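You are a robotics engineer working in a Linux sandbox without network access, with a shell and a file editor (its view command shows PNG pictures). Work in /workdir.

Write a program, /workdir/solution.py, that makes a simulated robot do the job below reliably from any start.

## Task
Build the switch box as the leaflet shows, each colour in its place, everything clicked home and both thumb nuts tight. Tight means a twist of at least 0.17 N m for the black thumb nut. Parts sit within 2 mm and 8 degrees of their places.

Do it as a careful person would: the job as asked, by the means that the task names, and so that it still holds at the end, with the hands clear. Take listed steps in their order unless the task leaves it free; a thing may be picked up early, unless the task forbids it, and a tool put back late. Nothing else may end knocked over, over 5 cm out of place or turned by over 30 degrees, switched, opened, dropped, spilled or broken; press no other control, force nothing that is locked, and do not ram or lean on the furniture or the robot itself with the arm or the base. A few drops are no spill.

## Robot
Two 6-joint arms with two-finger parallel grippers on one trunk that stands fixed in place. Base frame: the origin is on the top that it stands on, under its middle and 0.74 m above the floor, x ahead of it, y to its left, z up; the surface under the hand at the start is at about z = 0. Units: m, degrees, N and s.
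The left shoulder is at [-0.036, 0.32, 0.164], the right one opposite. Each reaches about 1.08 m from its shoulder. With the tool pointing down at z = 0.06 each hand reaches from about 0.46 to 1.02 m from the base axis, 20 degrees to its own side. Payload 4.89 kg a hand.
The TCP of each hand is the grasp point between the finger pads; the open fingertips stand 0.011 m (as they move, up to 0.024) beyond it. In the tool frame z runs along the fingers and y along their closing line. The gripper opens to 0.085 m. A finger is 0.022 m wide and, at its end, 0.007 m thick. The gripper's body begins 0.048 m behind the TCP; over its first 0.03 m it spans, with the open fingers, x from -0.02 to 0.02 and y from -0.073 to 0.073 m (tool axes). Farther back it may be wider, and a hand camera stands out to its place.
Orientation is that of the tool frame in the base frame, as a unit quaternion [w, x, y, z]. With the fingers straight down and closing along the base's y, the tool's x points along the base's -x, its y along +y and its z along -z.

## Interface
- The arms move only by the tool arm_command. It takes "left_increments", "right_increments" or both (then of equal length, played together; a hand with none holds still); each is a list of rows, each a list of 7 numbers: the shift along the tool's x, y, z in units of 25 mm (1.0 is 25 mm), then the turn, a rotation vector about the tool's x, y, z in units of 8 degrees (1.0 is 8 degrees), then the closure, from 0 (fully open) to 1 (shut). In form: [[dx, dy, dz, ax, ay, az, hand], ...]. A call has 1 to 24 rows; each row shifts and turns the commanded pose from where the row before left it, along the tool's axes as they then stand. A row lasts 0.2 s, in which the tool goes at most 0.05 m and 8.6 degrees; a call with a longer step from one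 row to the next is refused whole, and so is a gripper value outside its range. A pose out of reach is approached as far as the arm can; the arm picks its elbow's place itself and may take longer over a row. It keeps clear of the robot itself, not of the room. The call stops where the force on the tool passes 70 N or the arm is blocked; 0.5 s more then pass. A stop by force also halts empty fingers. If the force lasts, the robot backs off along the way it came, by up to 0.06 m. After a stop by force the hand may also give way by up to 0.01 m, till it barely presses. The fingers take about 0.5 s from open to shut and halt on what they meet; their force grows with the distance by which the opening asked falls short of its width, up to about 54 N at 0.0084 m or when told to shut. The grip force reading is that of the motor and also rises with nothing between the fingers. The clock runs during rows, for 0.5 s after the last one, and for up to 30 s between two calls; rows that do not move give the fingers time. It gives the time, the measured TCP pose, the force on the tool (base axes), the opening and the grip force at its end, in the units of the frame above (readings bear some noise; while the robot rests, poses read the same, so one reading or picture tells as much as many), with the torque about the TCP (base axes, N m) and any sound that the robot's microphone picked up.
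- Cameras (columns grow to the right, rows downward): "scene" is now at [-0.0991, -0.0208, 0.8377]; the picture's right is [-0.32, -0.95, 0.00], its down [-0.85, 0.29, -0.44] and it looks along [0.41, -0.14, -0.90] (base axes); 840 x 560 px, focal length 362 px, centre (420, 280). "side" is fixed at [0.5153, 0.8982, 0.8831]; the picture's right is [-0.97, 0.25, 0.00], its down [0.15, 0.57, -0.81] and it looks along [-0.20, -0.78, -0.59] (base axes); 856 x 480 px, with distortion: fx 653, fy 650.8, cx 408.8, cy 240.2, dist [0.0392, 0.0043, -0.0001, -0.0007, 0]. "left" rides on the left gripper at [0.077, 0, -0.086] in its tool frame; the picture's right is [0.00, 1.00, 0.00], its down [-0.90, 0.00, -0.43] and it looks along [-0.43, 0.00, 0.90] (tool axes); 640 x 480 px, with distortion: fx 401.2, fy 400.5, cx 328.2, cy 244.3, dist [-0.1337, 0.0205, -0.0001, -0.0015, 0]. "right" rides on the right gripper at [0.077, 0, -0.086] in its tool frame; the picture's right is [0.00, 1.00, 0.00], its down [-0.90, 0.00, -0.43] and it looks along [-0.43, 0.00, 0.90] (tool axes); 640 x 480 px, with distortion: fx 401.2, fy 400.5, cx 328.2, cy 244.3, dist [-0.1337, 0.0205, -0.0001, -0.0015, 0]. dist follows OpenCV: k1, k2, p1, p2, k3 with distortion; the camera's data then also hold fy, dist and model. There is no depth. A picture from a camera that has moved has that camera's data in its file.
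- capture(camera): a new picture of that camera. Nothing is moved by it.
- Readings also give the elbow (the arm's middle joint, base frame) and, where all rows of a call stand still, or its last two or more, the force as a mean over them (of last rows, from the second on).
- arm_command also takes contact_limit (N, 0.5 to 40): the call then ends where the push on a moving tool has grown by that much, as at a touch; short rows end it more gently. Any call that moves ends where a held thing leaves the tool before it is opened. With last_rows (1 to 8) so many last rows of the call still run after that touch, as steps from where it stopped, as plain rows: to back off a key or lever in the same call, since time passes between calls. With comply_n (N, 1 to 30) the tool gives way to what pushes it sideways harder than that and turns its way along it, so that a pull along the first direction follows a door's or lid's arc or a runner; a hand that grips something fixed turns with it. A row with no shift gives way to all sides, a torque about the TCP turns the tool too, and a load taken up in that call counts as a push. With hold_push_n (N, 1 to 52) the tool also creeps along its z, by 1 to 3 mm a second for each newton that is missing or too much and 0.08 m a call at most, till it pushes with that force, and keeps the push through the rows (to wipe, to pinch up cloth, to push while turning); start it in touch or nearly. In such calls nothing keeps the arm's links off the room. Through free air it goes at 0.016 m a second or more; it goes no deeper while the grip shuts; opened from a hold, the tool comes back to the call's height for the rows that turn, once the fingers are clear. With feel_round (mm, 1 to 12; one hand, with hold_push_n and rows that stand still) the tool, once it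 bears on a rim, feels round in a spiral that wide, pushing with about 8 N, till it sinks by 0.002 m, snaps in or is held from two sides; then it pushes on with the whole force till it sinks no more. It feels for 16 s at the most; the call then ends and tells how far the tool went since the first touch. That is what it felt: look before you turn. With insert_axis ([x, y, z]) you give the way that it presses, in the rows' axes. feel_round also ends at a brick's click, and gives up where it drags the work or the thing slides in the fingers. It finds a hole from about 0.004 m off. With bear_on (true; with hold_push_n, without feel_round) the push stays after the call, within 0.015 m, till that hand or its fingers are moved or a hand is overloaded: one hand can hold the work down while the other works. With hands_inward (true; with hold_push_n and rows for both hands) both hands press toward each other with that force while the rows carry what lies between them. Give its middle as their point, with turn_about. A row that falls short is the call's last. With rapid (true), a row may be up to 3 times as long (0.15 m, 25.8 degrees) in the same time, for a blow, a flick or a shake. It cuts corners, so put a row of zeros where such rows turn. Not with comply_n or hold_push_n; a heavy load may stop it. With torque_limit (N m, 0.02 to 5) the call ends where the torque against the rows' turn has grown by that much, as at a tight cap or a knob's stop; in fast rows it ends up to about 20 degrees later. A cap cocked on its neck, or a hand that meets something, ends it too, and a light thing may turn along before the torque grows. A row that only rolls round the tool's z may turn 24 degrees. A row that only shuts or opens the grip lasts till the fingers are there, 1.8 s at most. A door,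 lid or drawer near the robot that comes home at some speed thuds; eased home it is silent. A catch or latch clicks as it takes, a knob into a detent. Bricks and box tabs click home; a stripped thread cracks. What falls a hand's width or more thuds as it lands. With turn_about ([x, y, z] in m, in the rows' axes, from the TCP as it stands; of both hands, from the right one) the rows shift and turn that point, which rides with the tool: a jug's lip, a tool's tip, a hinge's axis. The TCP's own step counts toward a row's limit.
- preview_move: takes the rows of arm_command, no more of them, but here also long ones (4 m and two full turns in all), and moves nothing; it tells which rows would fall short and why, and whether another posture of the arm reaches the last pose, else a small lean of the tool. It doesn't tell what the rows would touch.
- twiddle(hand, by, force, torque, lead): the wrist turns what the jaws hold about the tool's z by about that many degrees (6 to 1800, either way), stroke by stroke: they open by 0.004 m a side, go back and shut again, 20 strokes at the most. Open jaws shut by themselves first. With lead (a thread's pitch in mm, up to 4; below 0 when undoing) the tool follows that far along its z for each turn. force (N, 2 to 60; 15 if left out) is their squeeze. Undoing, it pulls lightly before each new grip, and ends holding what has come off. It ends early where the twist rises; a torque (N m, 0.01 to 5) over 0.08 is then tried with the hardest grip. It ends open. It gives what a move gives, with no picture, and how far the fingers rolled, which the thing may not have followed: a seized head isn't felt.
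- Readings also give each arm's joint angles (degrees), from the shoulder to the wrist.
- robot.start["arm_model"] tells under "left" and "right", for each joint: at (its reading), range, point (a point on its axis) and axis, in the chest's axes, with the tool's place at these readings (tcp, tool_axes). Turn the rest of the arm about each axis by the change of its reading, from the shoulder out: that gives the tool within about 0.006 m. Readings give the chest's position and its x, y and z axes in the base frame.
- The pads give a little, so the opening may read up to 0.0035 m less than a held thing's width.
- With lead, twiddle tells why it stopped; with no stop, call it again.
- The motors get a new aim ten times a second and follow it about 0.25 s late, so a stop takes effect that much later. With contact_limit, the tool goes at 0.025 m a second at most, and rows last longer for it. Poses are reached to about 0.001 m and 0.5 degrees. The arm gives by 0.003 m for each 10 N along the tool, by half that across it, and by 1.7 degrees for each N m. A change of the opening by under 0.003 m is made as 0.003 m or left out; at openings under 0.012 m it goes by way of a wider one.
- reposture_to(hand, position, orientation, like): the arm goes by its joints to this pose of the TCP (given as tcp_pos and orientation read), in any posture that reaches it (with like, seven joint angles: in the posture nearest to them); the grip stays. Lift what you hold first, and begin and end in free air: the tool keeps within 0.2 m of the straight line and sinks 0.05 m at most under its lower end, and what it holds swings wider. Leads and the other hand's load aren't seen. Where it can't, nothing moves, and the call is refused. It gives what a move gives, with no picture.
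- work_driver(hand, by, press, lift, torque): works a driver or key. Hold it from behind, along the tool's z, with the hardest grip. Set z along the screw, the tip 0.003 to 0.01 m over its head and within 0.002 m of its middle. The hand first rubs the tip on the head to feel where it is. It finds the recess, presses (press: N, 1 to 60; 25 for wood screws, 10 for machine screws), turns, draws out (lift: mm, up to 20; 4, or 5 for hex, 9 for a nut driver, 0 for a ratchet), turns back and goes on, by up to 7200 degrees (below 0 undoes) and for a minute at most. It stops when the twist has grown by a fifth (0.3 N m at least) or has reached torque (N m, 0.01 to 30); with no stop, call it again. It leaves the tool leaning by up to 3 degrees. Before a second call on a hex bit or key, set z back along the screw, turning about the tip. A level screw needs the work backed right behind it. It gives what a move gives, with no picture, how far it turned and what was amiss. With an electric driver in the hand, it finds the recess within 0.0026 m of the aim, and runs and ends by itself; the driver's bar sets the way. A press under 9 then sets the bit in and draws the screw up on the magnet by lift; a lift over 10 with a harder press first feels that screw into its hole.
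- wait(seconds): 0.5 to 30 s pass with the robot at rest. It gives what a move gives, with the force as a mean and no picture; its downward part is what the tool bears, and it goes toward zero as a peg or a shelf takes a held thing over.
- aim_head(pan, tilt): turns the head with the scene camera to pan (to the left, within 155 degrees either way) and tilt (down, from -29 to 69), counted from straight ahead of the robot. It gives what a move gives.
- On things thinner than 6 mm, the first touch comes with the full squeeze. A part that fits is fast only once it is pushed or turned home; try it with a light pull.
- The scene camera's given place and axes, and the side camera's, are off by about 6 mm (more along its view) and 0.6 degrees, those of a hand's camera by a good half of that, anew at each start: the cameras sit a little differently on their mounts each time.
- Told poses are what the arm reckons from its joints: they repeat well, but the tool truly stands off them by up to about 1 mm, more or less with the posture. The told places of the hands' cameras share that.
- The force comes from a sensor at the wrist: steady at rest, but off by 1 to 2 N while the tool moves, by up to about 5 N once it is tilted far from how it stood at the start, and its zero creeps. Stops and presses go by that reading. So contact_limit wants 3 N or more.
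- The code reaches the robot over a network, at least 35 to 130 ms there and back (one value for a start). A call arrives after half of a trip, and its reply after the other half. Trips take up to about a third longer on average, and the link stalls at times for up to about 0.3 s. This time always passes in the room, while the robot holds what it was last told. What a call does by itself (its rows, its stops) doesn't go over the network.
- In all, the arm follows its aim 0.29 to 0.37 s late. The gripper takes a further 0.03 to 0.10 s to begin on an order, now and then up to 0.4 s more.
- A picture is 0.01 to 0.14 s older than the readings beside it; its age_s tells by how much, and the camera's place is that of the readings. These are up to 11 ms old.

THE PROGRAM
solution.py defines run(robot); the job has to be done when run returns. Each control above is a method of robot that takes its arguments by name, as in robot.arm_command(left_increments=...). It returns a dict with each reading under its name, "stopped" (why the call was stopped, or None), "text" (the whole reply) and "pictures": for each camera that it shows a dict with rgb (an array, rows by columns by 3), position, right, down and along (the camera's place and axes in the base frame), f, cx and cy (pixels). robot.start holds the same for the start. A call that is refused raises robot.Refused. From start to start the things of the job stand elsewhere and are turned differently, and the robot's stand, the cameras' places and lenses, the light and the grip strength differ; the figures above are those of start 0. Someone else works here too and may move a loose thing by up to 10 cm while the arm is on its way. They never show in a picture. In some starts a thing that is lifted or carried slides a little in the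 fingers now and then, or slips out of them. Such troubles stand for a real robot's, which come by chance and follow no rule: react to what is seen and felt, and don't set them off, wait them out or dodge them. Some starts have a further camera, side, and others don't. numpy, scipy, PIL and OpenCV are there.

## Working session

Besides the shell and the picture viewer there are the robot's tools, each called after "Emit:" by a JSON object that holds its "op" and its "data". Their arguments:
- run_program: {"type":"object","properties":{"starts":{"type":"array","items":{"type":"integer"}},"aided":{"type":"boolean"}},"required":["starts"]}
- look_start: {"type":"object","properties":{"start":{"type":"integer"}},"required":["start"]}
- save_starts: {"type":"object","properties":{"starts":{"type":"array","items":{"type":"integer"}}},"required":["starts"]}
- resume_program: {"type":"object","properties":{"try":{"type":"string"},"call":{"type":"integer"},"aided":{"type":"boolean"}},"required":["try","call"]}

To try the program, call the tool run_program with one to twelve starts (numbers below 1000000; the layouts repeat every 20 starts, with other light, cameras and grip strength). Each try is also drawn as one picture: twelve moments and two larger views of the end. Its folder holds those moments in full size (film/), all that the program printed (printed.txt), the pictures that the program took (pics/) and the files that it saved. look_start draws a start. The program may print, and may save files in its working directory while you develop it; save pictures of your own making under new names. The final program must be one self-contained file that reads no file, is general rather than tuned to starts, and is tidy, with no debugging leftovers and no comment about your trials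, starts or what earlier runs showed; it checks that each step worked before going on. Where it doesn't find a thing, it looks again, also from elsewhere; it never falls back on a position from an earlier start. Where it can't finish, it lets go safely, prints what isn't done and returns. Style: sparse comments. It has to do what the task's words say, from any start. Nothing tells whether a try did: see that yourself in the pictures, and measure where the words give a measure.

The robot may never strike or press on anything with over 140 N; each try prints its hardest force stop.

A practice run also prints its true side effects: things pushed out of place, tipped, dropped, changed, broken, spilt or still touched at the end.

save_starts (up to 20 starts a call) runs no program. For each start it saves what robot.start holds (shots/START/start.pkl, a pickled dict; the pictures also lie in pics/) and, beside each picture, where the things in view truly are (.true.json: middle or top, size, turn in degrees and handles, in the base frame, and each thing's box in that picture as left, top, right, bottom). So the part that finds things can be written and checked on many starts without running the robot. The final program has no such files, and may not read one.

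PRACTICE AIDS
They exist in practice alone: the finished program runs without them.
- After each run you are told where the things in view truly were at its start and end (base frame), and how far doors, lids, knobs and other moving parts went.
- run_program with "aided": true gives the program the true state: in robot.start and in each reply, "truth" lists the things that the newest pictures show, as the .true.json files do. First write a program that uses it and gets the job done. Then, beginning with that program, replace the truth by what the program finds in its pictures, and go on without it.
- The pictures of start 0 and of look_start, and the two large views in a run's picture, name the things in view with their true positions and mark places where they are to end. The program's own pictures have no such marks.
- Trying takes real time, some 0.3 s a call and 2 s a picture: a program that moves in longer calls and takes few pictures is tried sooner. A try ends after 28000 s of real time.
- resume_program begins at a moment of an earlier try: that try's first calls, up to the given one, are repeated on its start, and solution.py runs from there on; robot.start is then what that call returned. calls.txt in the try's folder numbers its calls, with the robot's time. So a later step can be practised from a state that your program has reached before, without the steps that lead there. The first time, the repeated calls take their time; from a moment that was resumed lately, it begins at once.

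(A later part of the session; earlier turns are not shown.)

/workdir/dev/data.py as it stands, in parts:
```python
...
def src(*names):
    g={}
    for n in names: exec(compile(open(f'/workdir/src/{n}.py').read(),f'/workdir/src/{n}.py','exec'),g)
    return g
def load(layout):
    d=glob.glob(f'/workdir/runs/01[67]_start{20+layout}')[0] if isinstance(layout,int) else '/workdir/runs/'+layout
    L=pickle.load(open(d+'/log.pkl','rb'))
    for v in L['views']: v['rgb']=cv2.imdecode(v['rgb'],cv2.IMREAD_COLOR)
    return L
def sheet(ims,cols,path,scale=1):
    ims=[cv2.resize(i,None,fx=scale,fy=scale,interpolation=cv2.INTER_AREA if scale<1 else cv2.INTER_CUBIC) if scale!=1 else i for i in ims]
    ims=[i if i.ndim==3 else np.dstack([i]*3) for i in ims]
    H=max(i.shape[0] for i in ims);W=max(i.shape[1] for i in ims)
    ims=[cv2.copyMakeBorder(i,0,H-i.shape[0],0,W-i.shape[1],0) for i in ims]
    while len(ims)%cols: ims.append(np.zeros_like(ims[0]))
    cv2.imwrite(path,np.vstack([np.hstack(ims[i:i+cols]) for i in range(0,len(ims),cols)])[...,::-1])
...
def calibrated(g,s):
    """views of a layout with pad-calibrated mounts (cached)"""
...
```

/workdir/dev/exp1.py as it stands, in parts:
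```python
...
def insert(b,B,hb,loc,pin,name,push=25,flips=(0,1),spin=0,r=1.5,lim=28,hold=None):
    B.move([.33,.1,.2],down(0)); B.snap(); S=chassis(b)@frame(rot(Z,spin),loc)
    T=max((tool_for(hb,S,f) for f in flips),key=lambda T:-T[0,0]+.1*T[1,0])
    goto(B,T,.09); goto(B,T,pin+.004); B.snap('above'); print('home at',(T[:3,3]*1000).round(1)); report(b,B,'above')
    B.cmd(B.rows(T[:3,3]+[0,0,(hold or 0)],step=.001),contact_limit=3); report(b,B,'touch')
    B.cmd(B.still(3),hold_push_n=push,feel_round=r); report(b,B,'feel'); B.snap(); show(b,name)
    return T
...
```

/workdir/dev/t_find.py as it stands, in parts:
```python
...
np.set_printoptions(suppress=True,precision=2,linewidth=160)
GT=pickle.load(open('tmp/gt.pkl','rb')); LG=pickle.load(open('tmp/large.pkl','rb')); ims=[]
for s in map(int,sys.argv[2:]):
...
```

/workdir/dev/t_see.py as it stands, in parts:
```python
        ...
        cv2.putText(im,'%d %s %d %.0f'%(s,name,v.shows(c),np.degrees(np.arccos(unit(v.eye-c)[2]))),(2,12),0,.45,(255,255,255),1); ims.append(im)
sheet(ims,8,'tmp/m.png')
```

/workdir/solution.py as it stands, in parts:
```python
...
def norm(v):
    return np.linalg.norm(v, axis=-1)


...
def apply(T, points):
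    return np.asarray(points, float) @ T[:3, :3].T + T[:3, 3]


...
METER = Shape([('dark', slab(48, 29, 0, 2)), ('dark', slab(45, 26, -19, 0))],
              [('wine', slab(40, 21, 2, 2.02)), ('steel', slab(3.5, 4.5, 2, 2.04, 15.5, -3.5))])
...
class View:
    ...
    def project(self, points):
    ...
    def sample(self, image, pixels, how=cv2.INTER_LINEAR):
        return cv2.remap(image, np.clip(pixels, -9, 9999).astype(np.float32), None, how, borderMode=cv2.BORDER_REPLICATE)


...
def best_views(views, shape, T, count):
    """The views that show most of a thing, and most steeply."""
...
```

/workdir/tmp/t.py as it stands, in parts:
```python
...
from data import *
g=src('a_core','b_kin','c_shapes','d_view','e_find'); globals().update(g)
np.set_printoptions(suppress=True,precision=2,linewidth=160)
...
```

```bash
cd /workdir; ls runs/002_start14/pics | head -30; python3 - <<'E'
import pickle
L=pickle.load(open('runs/016_start20/log.pkl','rb'))
for t in L['truth']: print(t)
print(L['start']['text'][:1500])
E
cat runs/014_start14/printed.txt | tail -30 | cut -c1-260
```

```text
000_left.json
000_left.png
000_right.json
000_right.png
000_scene.json
000_scene.png
000_side.json
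000_side.png
{'name': 'steel chassis', 'centre': [0.348, -0.152, 0.036], 'size': [0.25, 0.06, 0.072], 'yaw': 95.0, 'tilt': 0, 'foot_top_z': [0.0, 0.072]}
{'name': 'grey cover', 'centre': [0.208, 0.186, 0.028], 'size': [0.22, 0.056, 0.056], 'yaw': 56.0, 'tilt': 0, 'foot_top_z': [0.0, 0.056]}
{'name': 'brown blade fuse', 'centre': [0.256, -0.612, 0.002], 'size': [0.005, 0.019, 0.019], 'yaw': -174.0, 'tilt': 87, 'foot_top_z': [-0.001, 0.005]}
{'name': 'blue blade fuse', 'centre': [0.19, -0.147, 0.002], 'size': [0.005, 0.019, 0.019], 'yaw': -35.0, 'tilt': 87, 'foot_top_z': [-0.001, 0.005]}
{'name': 'yellow blade fuse', 'centre': [0.275, -0.128, 0.002], 'size': [0.005, 0.019, 0.019], 'yaw': 130.0, 'tilt': 87, 'foot_top_z': [-0.001, 0.005]}
{'name': 'plug-in relay', 'centre': [0.504, -0.44, 0.008], 'size': [0.023, 0.015, 0.032], 'yaw': -92.0, 'tilt': 90, 'foot_top_z': [0.0, 0.015]}
{'name': 'black thumb nut', 'centre': [0.263, -0.336, 0.021], 'size': [0.025, 0.025, 0.016], 'yaw': -103.0, 'tilt': 0, 'foot_top_z': [0.013, 0.029]}
{'name': 'black thumb nut', 'centre': [0.403, -0.574, 0.008], 'size': [0.025, 0.025, 0.016], 'yaw': -20.0, 'tilt': 0, 'foot_top_z': [0.0, 0.016]}
{'name': 'panel voltmeter', 'centre': [0.226, -0.518, 0.011], 'size': [0.048, 0.029, 0.021], 'yaw': 97.0, 'tilt': 0, 'foot_top_z': [0.0, 0.021]}
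{'name': 'red rocker switch', 'centre': [0.422, -0.267, 0.007], 'size': [0.015, 0.021, 0.028], 'yaw': 27.0, 'tilt': 84, 'foot_top_z': [-0.002, 0.016]}
{'name': 'green rocker switch', 'centre': [0.439, -0.495, 0.007], 'size': [0.015, 0.021, 0.028], 'yaw': 70.0, 'tilt': 84, 'foot_top_z': [-0.002, 0.016]}
{'name': 'yellow rocker switch', 'centre': [0.184, -0.358, 0.007], 'size': [0.015, 0.021, 0.028], 'yaw': -17.0, 'tilt': 84, 'foot_top_z': [-0.002, 0.016]}
{'name': 'blue rocker switch', 'centre': [0.228, -0.209, 0.007], 'size': [0.015, 0.021, 0.028], 'yaw': -36.0, 'tilt': 84, 'foot_top_z': [-0.002, 0.016]}
{'name': 'red pilot lamp', 'centre': [0.26, -0.051, 0.006], 'size': [0.013, 0.013, 0.028], 'yaw': 26.0, 'tilt': 84, 'foot_top_z': [-0.002, 0.014]}
{'name': 'green pilot lamp', 'centre': [0.573, -0.389, 0.006], 'size': [0.013, 0.013, 0.028], 'yaw': 137.0, 'tilt': 84, 'foot_top_z': [-0.002, 0.014]}
{'name': 'yellow pilot lamp', 'centre': [0.432, -0.384, 0.006], 'size': [0.013, 0.013, 0.028], 'yaw': 122.0, 'tilt': 84, 'foot_top_z': [-0.002, 0.014]}
{'name': 'red blade fuse', 'centre': [0.099, -0.58, 0.002], 'size': [0.005, 0.019, 0.019], 'yaw': 72.0, 'tilt': 87, 'foot_top_z': [-0.001, 0.005]}
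clock: 0.0
left_tcp_pos: [0.3848, -0.0535, 0.3074]
left_orientation: [0.0, 0.0, 1.0, 0.0]
left_wrist_force: [0.0, 0.0, 0.0]
left_moment: [0.0, 0.0, 0.0]
left_grip_width: 0.0851
left_finger_force: 0.2
left_joint angles: [42.0, 9.1, 0.0, 85.9, 95.0, 90.0, 42.0]
left_elbow: [0.106, 0.37, 0.5838]
right_tcp_pos: [0.3107, -0.7837, 0.3341]
right_orientation: [0.0, 0.001, 1.0, 0.0]
right_wrist_force: [0.0, 0.0, 0.0]
right_moment: [0.0, 0.0, 0.0]
right_grip_width: 0.0851
right_finger_force: 0.1
right_joint angles: [-73.1, -9.6, 0.0, 100.6, 91.0, 90.0, -73.0]
right_elbow: [0.0461, -0.35, 0.583]
chest position: [-0.0001, -0.0001, 0.164]
chest axes: [[1.0, -0.0002, 0.0], [0.0002, 1.0, 0.0], [0.0, 0.0, 1.0]]
head pan, tilt: [-18.4, 64.0]
near base r=0.21 yaw=0 | right hand would fall short: row 3, 4 (row 3: the arm would meet the robot's body; short by 0.015 m and 0.0 degrees; no clear posture reaches the last pose from here; it does with the tool turned by [-14.0, 5.0, 0.0] degrees about the 
near base r=0.21 yaw=-90 | right hand would fall short: row 3, 4 (row 3: the arm would meet the robot's body; short by 0.015 m and 0.0 degrees; no clear posture reaches the last pose from here; it does with the tool turned by [5.0, 14.0, 0.0] degrees about the
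near base r=0.19 yaw=180 | right hand would fall short: row 2, 3, 4 (row 2: joint 6 at its end (1 is at the shoulder); short by 0.034 m and 24.0 degrees; another posture of the arm reaches the last pose) 0.12
near base r=0.19 yaw=90 | right hand would fall short: row 3, 4 (row 3: the arm would meet the robot's body; short by 0.036 m and 0.0 degrees; another posture of the arm reaches the last pose) 0.14
near base r=0.19 yaw=0 | right hand would fall short: row 3, 4 (row 3: the arm would meet the robot's body; short by 0.036 m and 0.0 degrees; another posture of the arm reaches the last pose) 0.13
near base r=0.19 yaw=-90 | right hand would fall short: row 3, 4 (row 3: the arm would meet the robot's body; short by 0.036 m and 0.0 degrees; another posture of the arm reaches the last pose) 0.13
near base r=0.17 yaw=180 | right hand would fall short: row 2, 3, 4 (row 2: joint 6 at its end (1 is at the shoulder); short by 0.038 m and 24.0 degrees; no clear posture reaches the last pose from here; it does with the tool turned by [-14.0, 5.0, 0.0] degree
near base r=0.17 yaw=90 | right hand would fall short: row 3, 4 (row 3: the arm would meet the robot's body; short by 0.057 m and 0.0 degrees; no clear posture reaches the last pose from here; it does with the tool turned by [-13.0, 27.0, 0.0] degrees about th
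near base r=0.17 yaw=0 | right hand would fall short: row 3, 4 (row 3: the arm would meet the robot's body; short by 0.057 m and 0.0 degrees; no clear posture reaches the last pose from here; it does with the tool turned by [-28.0, 10.0, 0.0] degrees about the
near base r=0.17 yaw=-90 | right hand would fall short: row 3, 4 (row 3: the arm would meet the robot's body; short by 0.057 m and 0.0 degrees; no clear posture reaches the last pose from here; it does with the tool turned by [10.0, 28.0, 0.0] degrees about th
pole r=0.14 yaw=0 | every row is in reach 0.1
pole r=0.14 yaw=90 | every row is in reach 0.11
pole r=0.14 yaw=-90 | every row is in reach 0.11
pole r=0.14 yaw=170 | left hand would fall short: row 2, 3, 4 (row 2: joint 6 at its end (1 is at the shoulder); short by 0.062 m and 37.0 degrees; another posture of the arm reaches the last pose) 0.13
pole r=0.12 yaw=0 | every row is in reach 0.11
pole r=0.12 yaw=90 | every row is in reach 0.11
pole r=0.12 yaw=-90 | every row is in reach 0.11
pole r=0.12 yaw=170 | left hand would fall short: row 2, 3, 4 (row 2: joint 6 at its end (1 is at the shoulder); short by 0.067 m and 38.0 degrees; another posture of the arm reaches the last pose) 0.13
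pole r=0.1 yaw=0 | left hand would fall short: row 4 (row 4: the arm would meet the robot's body; short by 0.038 m and 0.0 degrees; no clear posture reaches the last pose from here; it does with the tool turned by [-11.0, 11.0, 0.0] degrees about the base axes
pole r=0.1 yaw=90 | left hand would fall short: row 4 (row 4: the arm would meet the robot's body; short by 0.036 m and 0.0 degrees; no clear posture reaches the last pose from here) 0.15
pole r=0.1 yaw=-90 | left hand would fall short: row 4 (row 4: the arm would meet the robot's body; short by 0.036 m and 0.0 degrees; no clear posture reaches the last pose from here) 0.14
pole r=0.1 yaw=170 | left hand would fall short: row 2, 3, 4 (row 2: joint 6 at its end (1 is at the shoulder); short by 0.074 m and 39.0 degrees; another posture of the arm reaches the last pose) 0.13
pole r=0.08 yaw=0 | left hand would fall short: row 3, 4 (row 3: the arm would meet the robot's body; short by 0.006 m and 0.0 degrees; no clear posture reaches the last pose from here; it does with the tool turned by [0.0, 15.0, 0.0] degrees about the base ax
pole r=0.08 yaw=90 | left hand would fall short: row 4 (row 4: the arm would meet the robot's body; short by 0.093 m and 0.0 degrees; no clear posture reaches the last pose from here) 0.15
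pole r=0.08 yaw=-90 | left hand would fall short: row 4 (row 4: the arm would meet the robot's body; short by 0.093 m and 0.0 degrees; no clear posture reaches the last pose from here) 0.15
pole r=0.08 yaw=170 | left hand would fall short: row 2, 3, 4 (row 2: joint 6 at its end (1 is at the shoulder); short by 0.082 m and 40.0 degrees; another posture of the arm reaches the last pose) 0.13
pole r=0.06 yaw=0 | left hand would fall short: row 3, 4 (row 3: the arm would meet the robot's body; short by 0.026 m and 0.0 degrees; no clear posture reaches the last pose from here; it does with the tool turned by [-30.0, 0.0, 0.0] degrees about the base a
pole r=0.06 yaw=90 | left hand would fall short: row 3, 4 (row 3: the arm would meet the robot's body; short by 0.019 m and 0.0 degrees; no clear posture reaches the last pose from here) 0.16
pole r=0.06 yaw=-90 | left hand would fall short: row 3, 4 (row 3: the arm would meet the robot's body; short by 0.019 m and 0.0 degrees; no clear posture reaches the last pose from here) 0.16
pole r=0.06 yaw=170 | left hand would fall short: row 2, 3, 4 (row 2: joint 6 at its end (1 is at the shoulder); short by 0.091 m and 41.0 degrees; no clear posture reaches the last pose from here; it does with the tool turned by [-9.0, 12.0, 0.0] degrees abou
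```

```bash
cd /workdir; ls runs/013_start14; for r in 009 010 011 012 013; do echo == $r; cut -c1-330 runs/${r}_start14/printed.txt | tail -14; done; grep -n "twiddle" runs/01[0-3]_start14/calls.txt | cut -c1-220 | tail -8
```

```text
calls.txt
film
film.png
log.pkl
pics
printed.txt
solution.py
== 009
   truth brown blade fuse ([0.303, 0.079, 0.022], -90.0, 3)
step0 [303.3  79.5  50.1] [-0.4, -0.3, 3.5] [0.08, 0.03, 0.01] 0.0052 50.8 []
step1 [303.3  79.5  50.1] [-1.5, 0.7, 8.9] [0.11, 0.1, 0.0] 0.0052 51.7 []
step2 [303.3  79.5  50.1] [-2.3, 1.5, 11.8] [0.09, 0.12, 0.0] 0.0052 52.6 []
   truth brown blade fuse ([0.303, 0.079, 0.022], -90.0, 3)
step3 [303.4  79.4  50.1] [-3.0, 2.2, 17.5] [0.15, 0.24, 0.0] 0.0052 53.6 []
step4 [303.4  79.3  50. ] [-4.2, 2.4, 20.0] [0.12, 0.19, 0.0] 0.0052 54.6 []
step5 [303.5  79.   49.7] [-5.1, 2.2, 25.1] [0.16, 0.26, 0.0] 0.0048 55.5 []
   truth brown blade fuse ([0.303, 0.079, 0.022], -90.0, 0)
step6 [303.6  79.   49.1] [-5.1, 0.6, 26.3] [0.03, 0.17, 0.0] 0.0052 56.5 []
step7 [303.6  79.   49.1] [-6.7, 1.0, 32.1] [0.08, 0.25, 0.0] 0.0052 57.5 []
step8 [303.7  78.9  48.9] [-7.2, 1.1, 33.9] [0.07, 0.22, 0.0] 0.0052 58.4 []
step9 [303.8  78.9  47.1] [-3.5, 1.1, 32.4] [0.05, 0.23, 0.01] 0.0052 59.3 []
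   truth brown blade fuse ([0.304, 0.078, 0.019], -90.0, 1)
== 010
released 0.0 37.6 [1.3, -1.9, 2.3]
heldB [-0.751  -0.2608 31.978 ] [[0.009, -1.0, -0.001], [-1.0, -0.009, 0.002], [-0.002, 0.001, -1.0]]
chassis [0.305, 0.136, 0.036] -90.0
home at [304.2 122.2  46. ]
above [303.5 123.   56.8] [0.3, 0.1, 0.5] 0.0 []
touch [303.9 122.8  46.1] [0.1, -0.1, 0.6] 0.0 []
feel [303.8 122.6  38.1] [-2.3, 1.4, 9.3] 0.0 ['the left tool went since the first touch: [0.0, 0.0, 0.0]']
   truth red blade fuse ([0.202, 0.201, 0.002], -5.0, 87)
push 38.1:12 38.1:18 38.0:24 38.0:30 38.0:36
   truth red blade fuse ([0.202, 0.201, 0.002], -5.0, 87)
ontop [303.7 123.1  46.5] [0.3, -0.2, 0.6] 0.0 []
expect 50.9
press 44.3:1 42.4:0 40.3:0 38.4:0 38.1:6 38.1:9 38.1:15 38.0:21 38.0:27 38.0:32 38.0:38 38.0:44 38.0:50
   truth red blade fuse ([0.202, 0.201, 0.002], -5.0, 87)
== 011
chassis [0.303, 0.139, 0.036] -91.0
pick (array([-1.5 ,  0.7 , -0.79]), array([ 0.45, -0.15, -0.55])) (0.0248, 38.1) [-0.1, -0.5, 0.9]
lifted 0.0248 [0.4, -0.4, 0.0]
home [299.6099  42.4263  86.4   ]
STOP stopped in row 7 (left hand): the force on the tool changed by as much as was asked; the commanded pose now li
touch [299.   41.8  97.2] [1.2, 0.7, 0.7] 0.0248 []
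STOP stopped in row 3 (left hand): it sank and bears again, or is held from two sides; the commanded pose is now th
feel [298.3  40.1  91.4] [1.8, 0.7, 0.6] 0.0248 ['the left tool went since the first touch: [-0.0003, -0.0021, 0.0]']
['fingers rolled: 1080.0', 'strokes: 7'] 126.7 [299.5  40.2  88.5] [0.6, -0.2, -0.3] -140.1
[([0.304, 0.137, 0.036], -93.0, 0), ([0.199, -0.16, 0.008], -56.0, 0), ([0.3, 0.04, 0.071], -168.0, 0)]
['fingers rolled: 910.0', 'strokes: 6'] 189.1 [299.9  40.   87. ] [0.4, 0.0, 1.1] -149.9
[([0.304, 0.137, 0.036], -93.0, 0), ([0.199, -0.16, 0.008], -56.0, 0), ([0.3, 0.04, 0.069], 4.0, 0)]
['fingers rolled: 206.0', 'strokes: 4', 'stopped: the twist at the wrist rose to the torque asked for'] 222.9 [299.5  39.9  86.6] [0.5, -0.4, 0.7] -1.3
[([0.314, 0.136, 0.036], -99.0, 0), ([0.199, -0.16, 0.008], -56.0, 0), ([0.299, 0.04, 0.069], 153.0, 0)]
== 012
STOP stopped in row 3 (left hand): the torque grew by the amount asked; the commanded pose is now the measured one
0.3 -2.9 [0.6, -0.4, 1.3] [0.03, 0.01, -0.26] ['stopped in row 3 (left hand): the torque grew by the amount asked; the commanded pose is now the measured one'] [([0.314, 0.136, 0.036], -99.0), ([0.299, 0.04, 0.069], 153.0)]
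   relaxed [0.11, -0.1, -0.19] -2.3
STOP stopped in row 3 (left hand): the torque grew by the amount asked; the commanded pose is now the measured one
0.4 -5.8 [0.3, 0.5, 1.6] [-0.02, 0.08, -0.09] ['stopped in row 3 (left hand): the torque grew by the amount asked; the commanded pose is now the measured one'] [([0.314, 0.136, 0.036], -99.0), ([0.299, 0.04, 0.069], 153.0)]
   relaxed [-0.08, 0.09, 0.11] -5.3
0.5 -44.7 [-5.0, 0.7, 21.6] [0.05, 0.16, 0.21] [] [([0.314, 0.136, 0.036], -99.0), ([0.299, 0.04, 0.069], 117.0)]
   relaxed [0.08, 0.03, 0.11] -44.9
0.6 -84.4 [-7.8, 0.6, 20.5] [0.22, 0.15, 0.32] [] [([0.314, 0.136, 0.036], -99.0), ([0.299, 0.04, 0.069], 77.0)]
   relaxed [0.17, 0.11, 0.0] -84.2
0.8 -123.4 [-7.4, 5.9, 22.1] [-0.06, 0.19, 0.43] [] [([0.314, 0.136, 0.036], -99.0), ([0.3, 0.04, 0.069], 39.0)]
   relaxed [0.28, 0.12, 0.07] -123.6
1.0 -163.1 [6.8, 2.2, 15.8] [0.63, -0.22, 0.34] [] [([0.35, 0.124, 0.036], -118.0), ([0.305, 0.039, 0.069], 1.0)]
   relaxed [0.6, -0.31, -0.08] -163.1
== 013
16 -20.1 [-4.0, 4.1, 33.1] [-0.17, 0.29, 0.27] [] wait [-0.08, 0.5, 0.22]
17 -29.6 [-4.2, 3.3, 32.3] [-0.02, 0.33, 0.3] [] [([0.305, 0.137, 0.036], -93.0), ([0.301, 0.04, 0.069], -174.0)]
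18 -39.7 [-3.8, 2.1, 29.7] [-0.23, 0.25, 0.37] [] wait [-0.41, 0.28, 0.23]
19 -49.5 [-3.4, 1.6, 29.4] [-0.15, 0.34, 0.36] [] [([0.306, 0.137, 0.036], -93.0), ([0.301, 0.04, 0.069], 168.0)]
20 -59.5 [-7.8, -0.9, 29.6] [-0.35, 0.28, 0.46] [] wait [-0.34, 0.32, 0.42]
21 -69.6 [-5.1, 1.2, 30.2] [-0.29, 0.32, 0.43] [] [([0.316, 0.137, 0.036], -98.0), ([0.302, 0.041, 0.069], 151.0)]
22 -79.2 [-3.9, 2.2, 30.0] [-0.14, 0.27, 0.47] [] wait [-0.14, 0.43, 0.35]
23 -89.2 [-3.1, 3.2, 30.5] [-0.23, 0.43, 0.59] [] [([0.331, 0.134, 0.036], -107.0), ([0.303, 0.041, 0.069], 135.0)]
24 -99.3 [-1.2, 6.1, 29.9] [-0.36, 0.13, 0.5] [] wait [-0.37, 0.22, 0.43]
25 -109.6 [-0.6, 6.2, 30.2] [0.1, -0.08, 0.45] [] [([0.351, 0.128, 0.036], -117.0), ([0.306, 0.042, 0.069], 121.0)]
26 -119.4 [0.2, 6.5, 28.8] [-0.15, 0.09, 0.4] [] wait [-0.1, -0.01, 0.43]
27 -129.5 [2.9, 9.5, 28.9] [-0.23, 0.11, 0.51] [] [([0.37, 0.117, 0.036], -129.0), ([0.309, 0.042, 0.069], 108.0)]
28 -139.4 [3.5, 9.4, 29.5] [-0.36, 0.31, 0.56] [] wait [-0.02, -0.19, 0.29]
29 -149.4 [5.2, 5.9, 28.7] [-0.02, -0.22, 0.41] [] [([0.39, 0.095, 0.036], -145.0), ([0.311, 0.039, 0.069], 92.0)]
runs/011_start14/calls.txt:43:43 126.7 s twiddle
runs/011_start14/calls.txt:46:46 189.1 s twiddle
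runs/011_start14/calls.txt:49:49 222.9 s twiddle
runs/012_start14/calls.txt:43:43 126.7 s twiddle
runs/012_start14/calls.txt:46:46 189.1 s twiddle
runs/012_start14/calls.txt:49:49 222.9 s twiddle
runs/013_start14/calls.txt:43:43 126.7 s twiddle
runs/013_start14/calls.txt:46:46 189.1 s twiddle
```

```bash
cd /workdir; for r in 011 013; do echo == $r; awk '/^def run/,0' runs/${r}_start14/solution.py | cut -c1-260; done; cut -c1-200 runs/013_start14/printed.txt | head -16
```

```text
== 011
def run(robot):
    b=Bot(robot); L,R=b.L,b.R
    p,Rr=R.p,R.R
    rows=R.rows([.207,.2,.145],down(-5),step=.1,turn=30); R.p,R.R=p,Rr
    L.move([0.4,0.5,0.3],down(0))
    print(robot.preview_move(right_increments=rows))
    R.move([.35,-.35,.25],down(0))
    C=frame(rot(Z,-69.6),[.4191,.2788,0])
    hb=inv(top_pick(b,L,C[:3,3],20.4-90,.056,.056-.02))@C
    L.move([.305,.14,.2],down(-90)); L.snap()
    T=tool_for(hb,seat(0,0,.004)); print('home',T[:3,3]*1000)
    goto(L,T,.075); L.snap(); goto(L,T,.02); L.snap()
    L.cmd(L.rows(T[:3,3]-[0,0,.003],step=.002),contact_limit=3); report(b,L,'touch'); L.snap()
    L.cmd(L.still(3),hold_push_n=10,feel_round=2); report(b,L,'feel'); show(b,'grey cover')
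    steps(b,L,10,.002,25,'push'); unload(b,L)
    L.grip(.07); L.move(L.p+[0,0,.08]); L.snap(); show(b,'grey cover'); CHs=chassis(b)
    N=frame(np.eye(3),[.219,.015,0])
    hb=inv(top_pick(b,L,N[:3,3],-10,.024,.003))@N
    L.move([.305,.06,.17],down(0))
    T=tool_for(hb,frame(rot(Z,10),(CHs@[.097,0,.06,1])[:3])); print('home',T[:3,3]*1000)
    goto(L,T,.02); L.snap()
    L.cmd(L.rows(T[:3,3],step=.002),contact_limit=3); report(b,L,'touch'); L.snap()
    L.cmd(L.still(3),hold_push_n=8,feel_round=2); report(b,L,'feel'); L.snap()
    for k in range(5):
        b.last=robot.twiddle(hand='left',by=1080,force=15,torque=0.25,lead=0.8); print(b.extra(),b.last['clock'],L.pose()[0]*1000,L.get('wrist_force'),L.get('joint angles')[-1]); L.snap()
        print([(t['centre'],t['yaw'],t['tilt']) for t in robot.capture(camera='scene')['truth'] if 'nut' in t['name'] or 'chassis' in t['name']])
        if b.last['stopped']: break
    save()
== 013
def run(robot):
    b=Bot(robot); L,R=b.L,b.R
    L.c=closure(.034)
    def turn(d,step=20):
        n=int(np.ceil(abs(d)/step)); rows=[[0,0,0,0,0,d/n/8,L.c]]*n; L.R=L.R@rot(Z,d); return rows
    L.cmd(turn(-300)); L.cmd(L.still(6)); print('zero',L.get('moment'),L.get('joint angles')[-1],yaws(b))
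    print(L.grip(.015)); L.cmd(L.still(6)); print('gripped',L.get('moment'),L.get('wrist_force'))
    L.move(L.p-[0,0,.002]);
    for k in range(30):
        if k==10: L.move(L.p-[0,0,.012])
        L.cmd(turn(10,5)+L.still(5)); m=L.get('moment'); print(k,L.get('joint angles')[-1],L.get('wrist_force'),m,b.extra(),end=' ')
        if k%2: print(yaws(b))
        else: b.last=robot.wait(seconds=2); print('wait',L.get('moment'))
    save()
zero [0.0, 0.1, 0.02] 149.9 [([0.304, 0.137, 0.036], -93.0), ([0.3, 0.04, 0.069], 4.0)]
(0.0241, 38.1)
gripped [-0.04, 0.08, 0.03] [-2.0, -1.3, -0.1]
0 139.9 [-1.8, 1.1, 5.9] [-0.06, 0.05, 0.04] [] wait [-0.03, 0.08, 0.03]
1 129.9 [-0.7, 1.3, 6.4] [-0.06, 0.24, 0.08] [] [([0.304, 0.137, 0.036], -93.0), ([0.3, 0.04, 0.069], -16.0)]
2 119.8 [-4.2, 1.0, 6.3] [0.01, 0.14, 0.03] [] wait [0.04, 0.23, 0.06]
3 110.1 [-0.7, 0.4, 3.2] [-0.03, 0.09, 0.05] [] [([0.304, 0.137, 0.036], -93.0), ([0.3, 0.04, 0.069], -36.0)]
4 100.2 [-0.4, 0.8, 3.8] [-0.09, 0.11, 0.05] [] wait [-0.1, 0.15, 0.05]
5 89.9 [-0.1, 0.5, 2.6] [-0.04, 0.13, 0.06] [] [([0.304, 0.137, 0.036], -93.0), ([0.3, 0.04, 0.069], -56.0)]
6 80.0 [-0.3, 0.5, 4.3] [-0.1, 0.05, 0.04] [] wait [0.11, 0.03, 0.06]
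7 69.9 [-0.8, 1.4, 3.9] [-0.29, 0.05, 0.03] [] [([0.305, 0.137, 0.036], -93.0), ([0.3, 0.04, 0.069], -76.0)]
8 60.0 [-1.0, 1.5, 4.0] [-0.29, -0.01, 0.05] [] wait [-0.07, 0.07, 0.04]
9 50.1 [0.1, 0.5, 2.5] [-0.1, 0.06, 0.02] [] [([0.305, 0.137, 0.036], -93.0), ([0.3, 0.04, 0.069], -96.0)]
10 40.0 [-6.4, 6.7, 33.0] [-0.07, 0.18, 0.11] [] wait [-0.12, 0.26, 0.09]
11 29.9 [-5.4, 6.6, 32.6] [-0.12, 0.29, 0.12] [] [([0.305, 0.137, 0.036], -93.0), ([0.3, 0.04, 0.069], -116.0)]
12 19.8 [-6.5, 7.8, 33.0] [-0.32, 0.22, 0.15] [] wait [-0.27, 0.31, 0.12]
```

```bash
cd /workdir; awk '/^def run/,0' runs/012_start14/solution.py | cut -c1-260; cut -c1-200 runs/012_start14/printed.txt | head -8; python3 - <<'E'
import sys; sys.path.insert(0,'dev')
from data import *
g=src('a_core','b_kin','c_shapes','d_view','e_find'); globals().update(g)
GT=pickle.load(open('tmp/gt.pkl','rb')); ims=[]
for s in (1,2,3,4,6,7,8,9,10,11,12,13,14,16,18,19):
    L,V,m=calibrated(g,s)
    for n,T,*_ in GT[s]:
        if 'volt' in n:
            v=best_views(V,METER,T,1)[0][0]
            pts=np.stack([*np.meshgrid(np.linspace(-.026,.026,208),np.linspace(.016,-.016,128)),np.full((128,208),.002)],-1)
            im=v.sample(v.colour,v.project(apply(T,pts))); im=np.clip(im*110,0,255).astype(np.uint8)
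            cv2.putText(im,'%d %.2f'%(s,norm(v.eye-T[:3,3])),(2,12),0,.45,(255,255,0),1); ims.append(im)
sheet(ims,4,'tmp/m.png')
E
```

```text
def run(robot):
    b=Bot(robot); L,R=b.L,b.R
    L.c=closure(.034)
    print(L.grip(.015),L.get('moment'))
    # undo slowly to see the breakaway twist
    L.cmd(L.still(4),hold_push_n=20); print(L.get('wrist_force'),L.get('moment'),yaws(b))
    for tq in (.2,.3,.4,.5,.6,.8,1.0):
        L.cmd([[0,0,0,0,0,.25,L.c]]*20,hold_push_n=20,torque_limit=tq); L.p,L.R=L.pose()
        print(tq,L.get('joint angles')[-1],L.get('wrist_force'),L.get('moment'),b.extra(),yaws(b))
        m=L.get('moment')[2]
        L.cmd([[0,0,0,0,0,-abs(m)*1.7/8,L.c]]+L.still(2)); print('   relaxed',L.get('moment'),L.get('joint angles')[-1])
    save()
(0.0241, 37.1) [0.12, -0.01, -0.11]
[-3.6, 3.7, 19.6] [0.11, 0.22, -0.02] [([0.314, 0.136, 0.036], -99.0), ([0.299, 0.04, 0.069], 153.0)]
STOP stopped in row 3 (left hand): the torque grew by the amount asked; the commanded pose is now the measured one
0.2 -2.6 [0.7, -0.1, 0.8] [-0.07, 0.04, -0.26] ['stopped in row 3 (left hand): the torque grew by the amount asked; the commanded pose is now the measured one'] [([0.314, 0.136, 0.036], -99.0), ([0.29
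   relaxed [0.11, 0.04, -0.08] -2.0
STOP stopped in row 3 (left hand): the torque grew by the amount asked; the commanded pose is now the measured one
0.3 -2.9 [0.6, -0.4, 1.3] [0.03, 0.01, -0.26] ['stopped in row 3 (left hand): the torque grew by the amount asked; the commanded pose is now the measured one'] [([0.314, 0.136, 0.036], -99.0), ([0.299
   relaxed [0.11, -0.1, -0.19] -2.3
```

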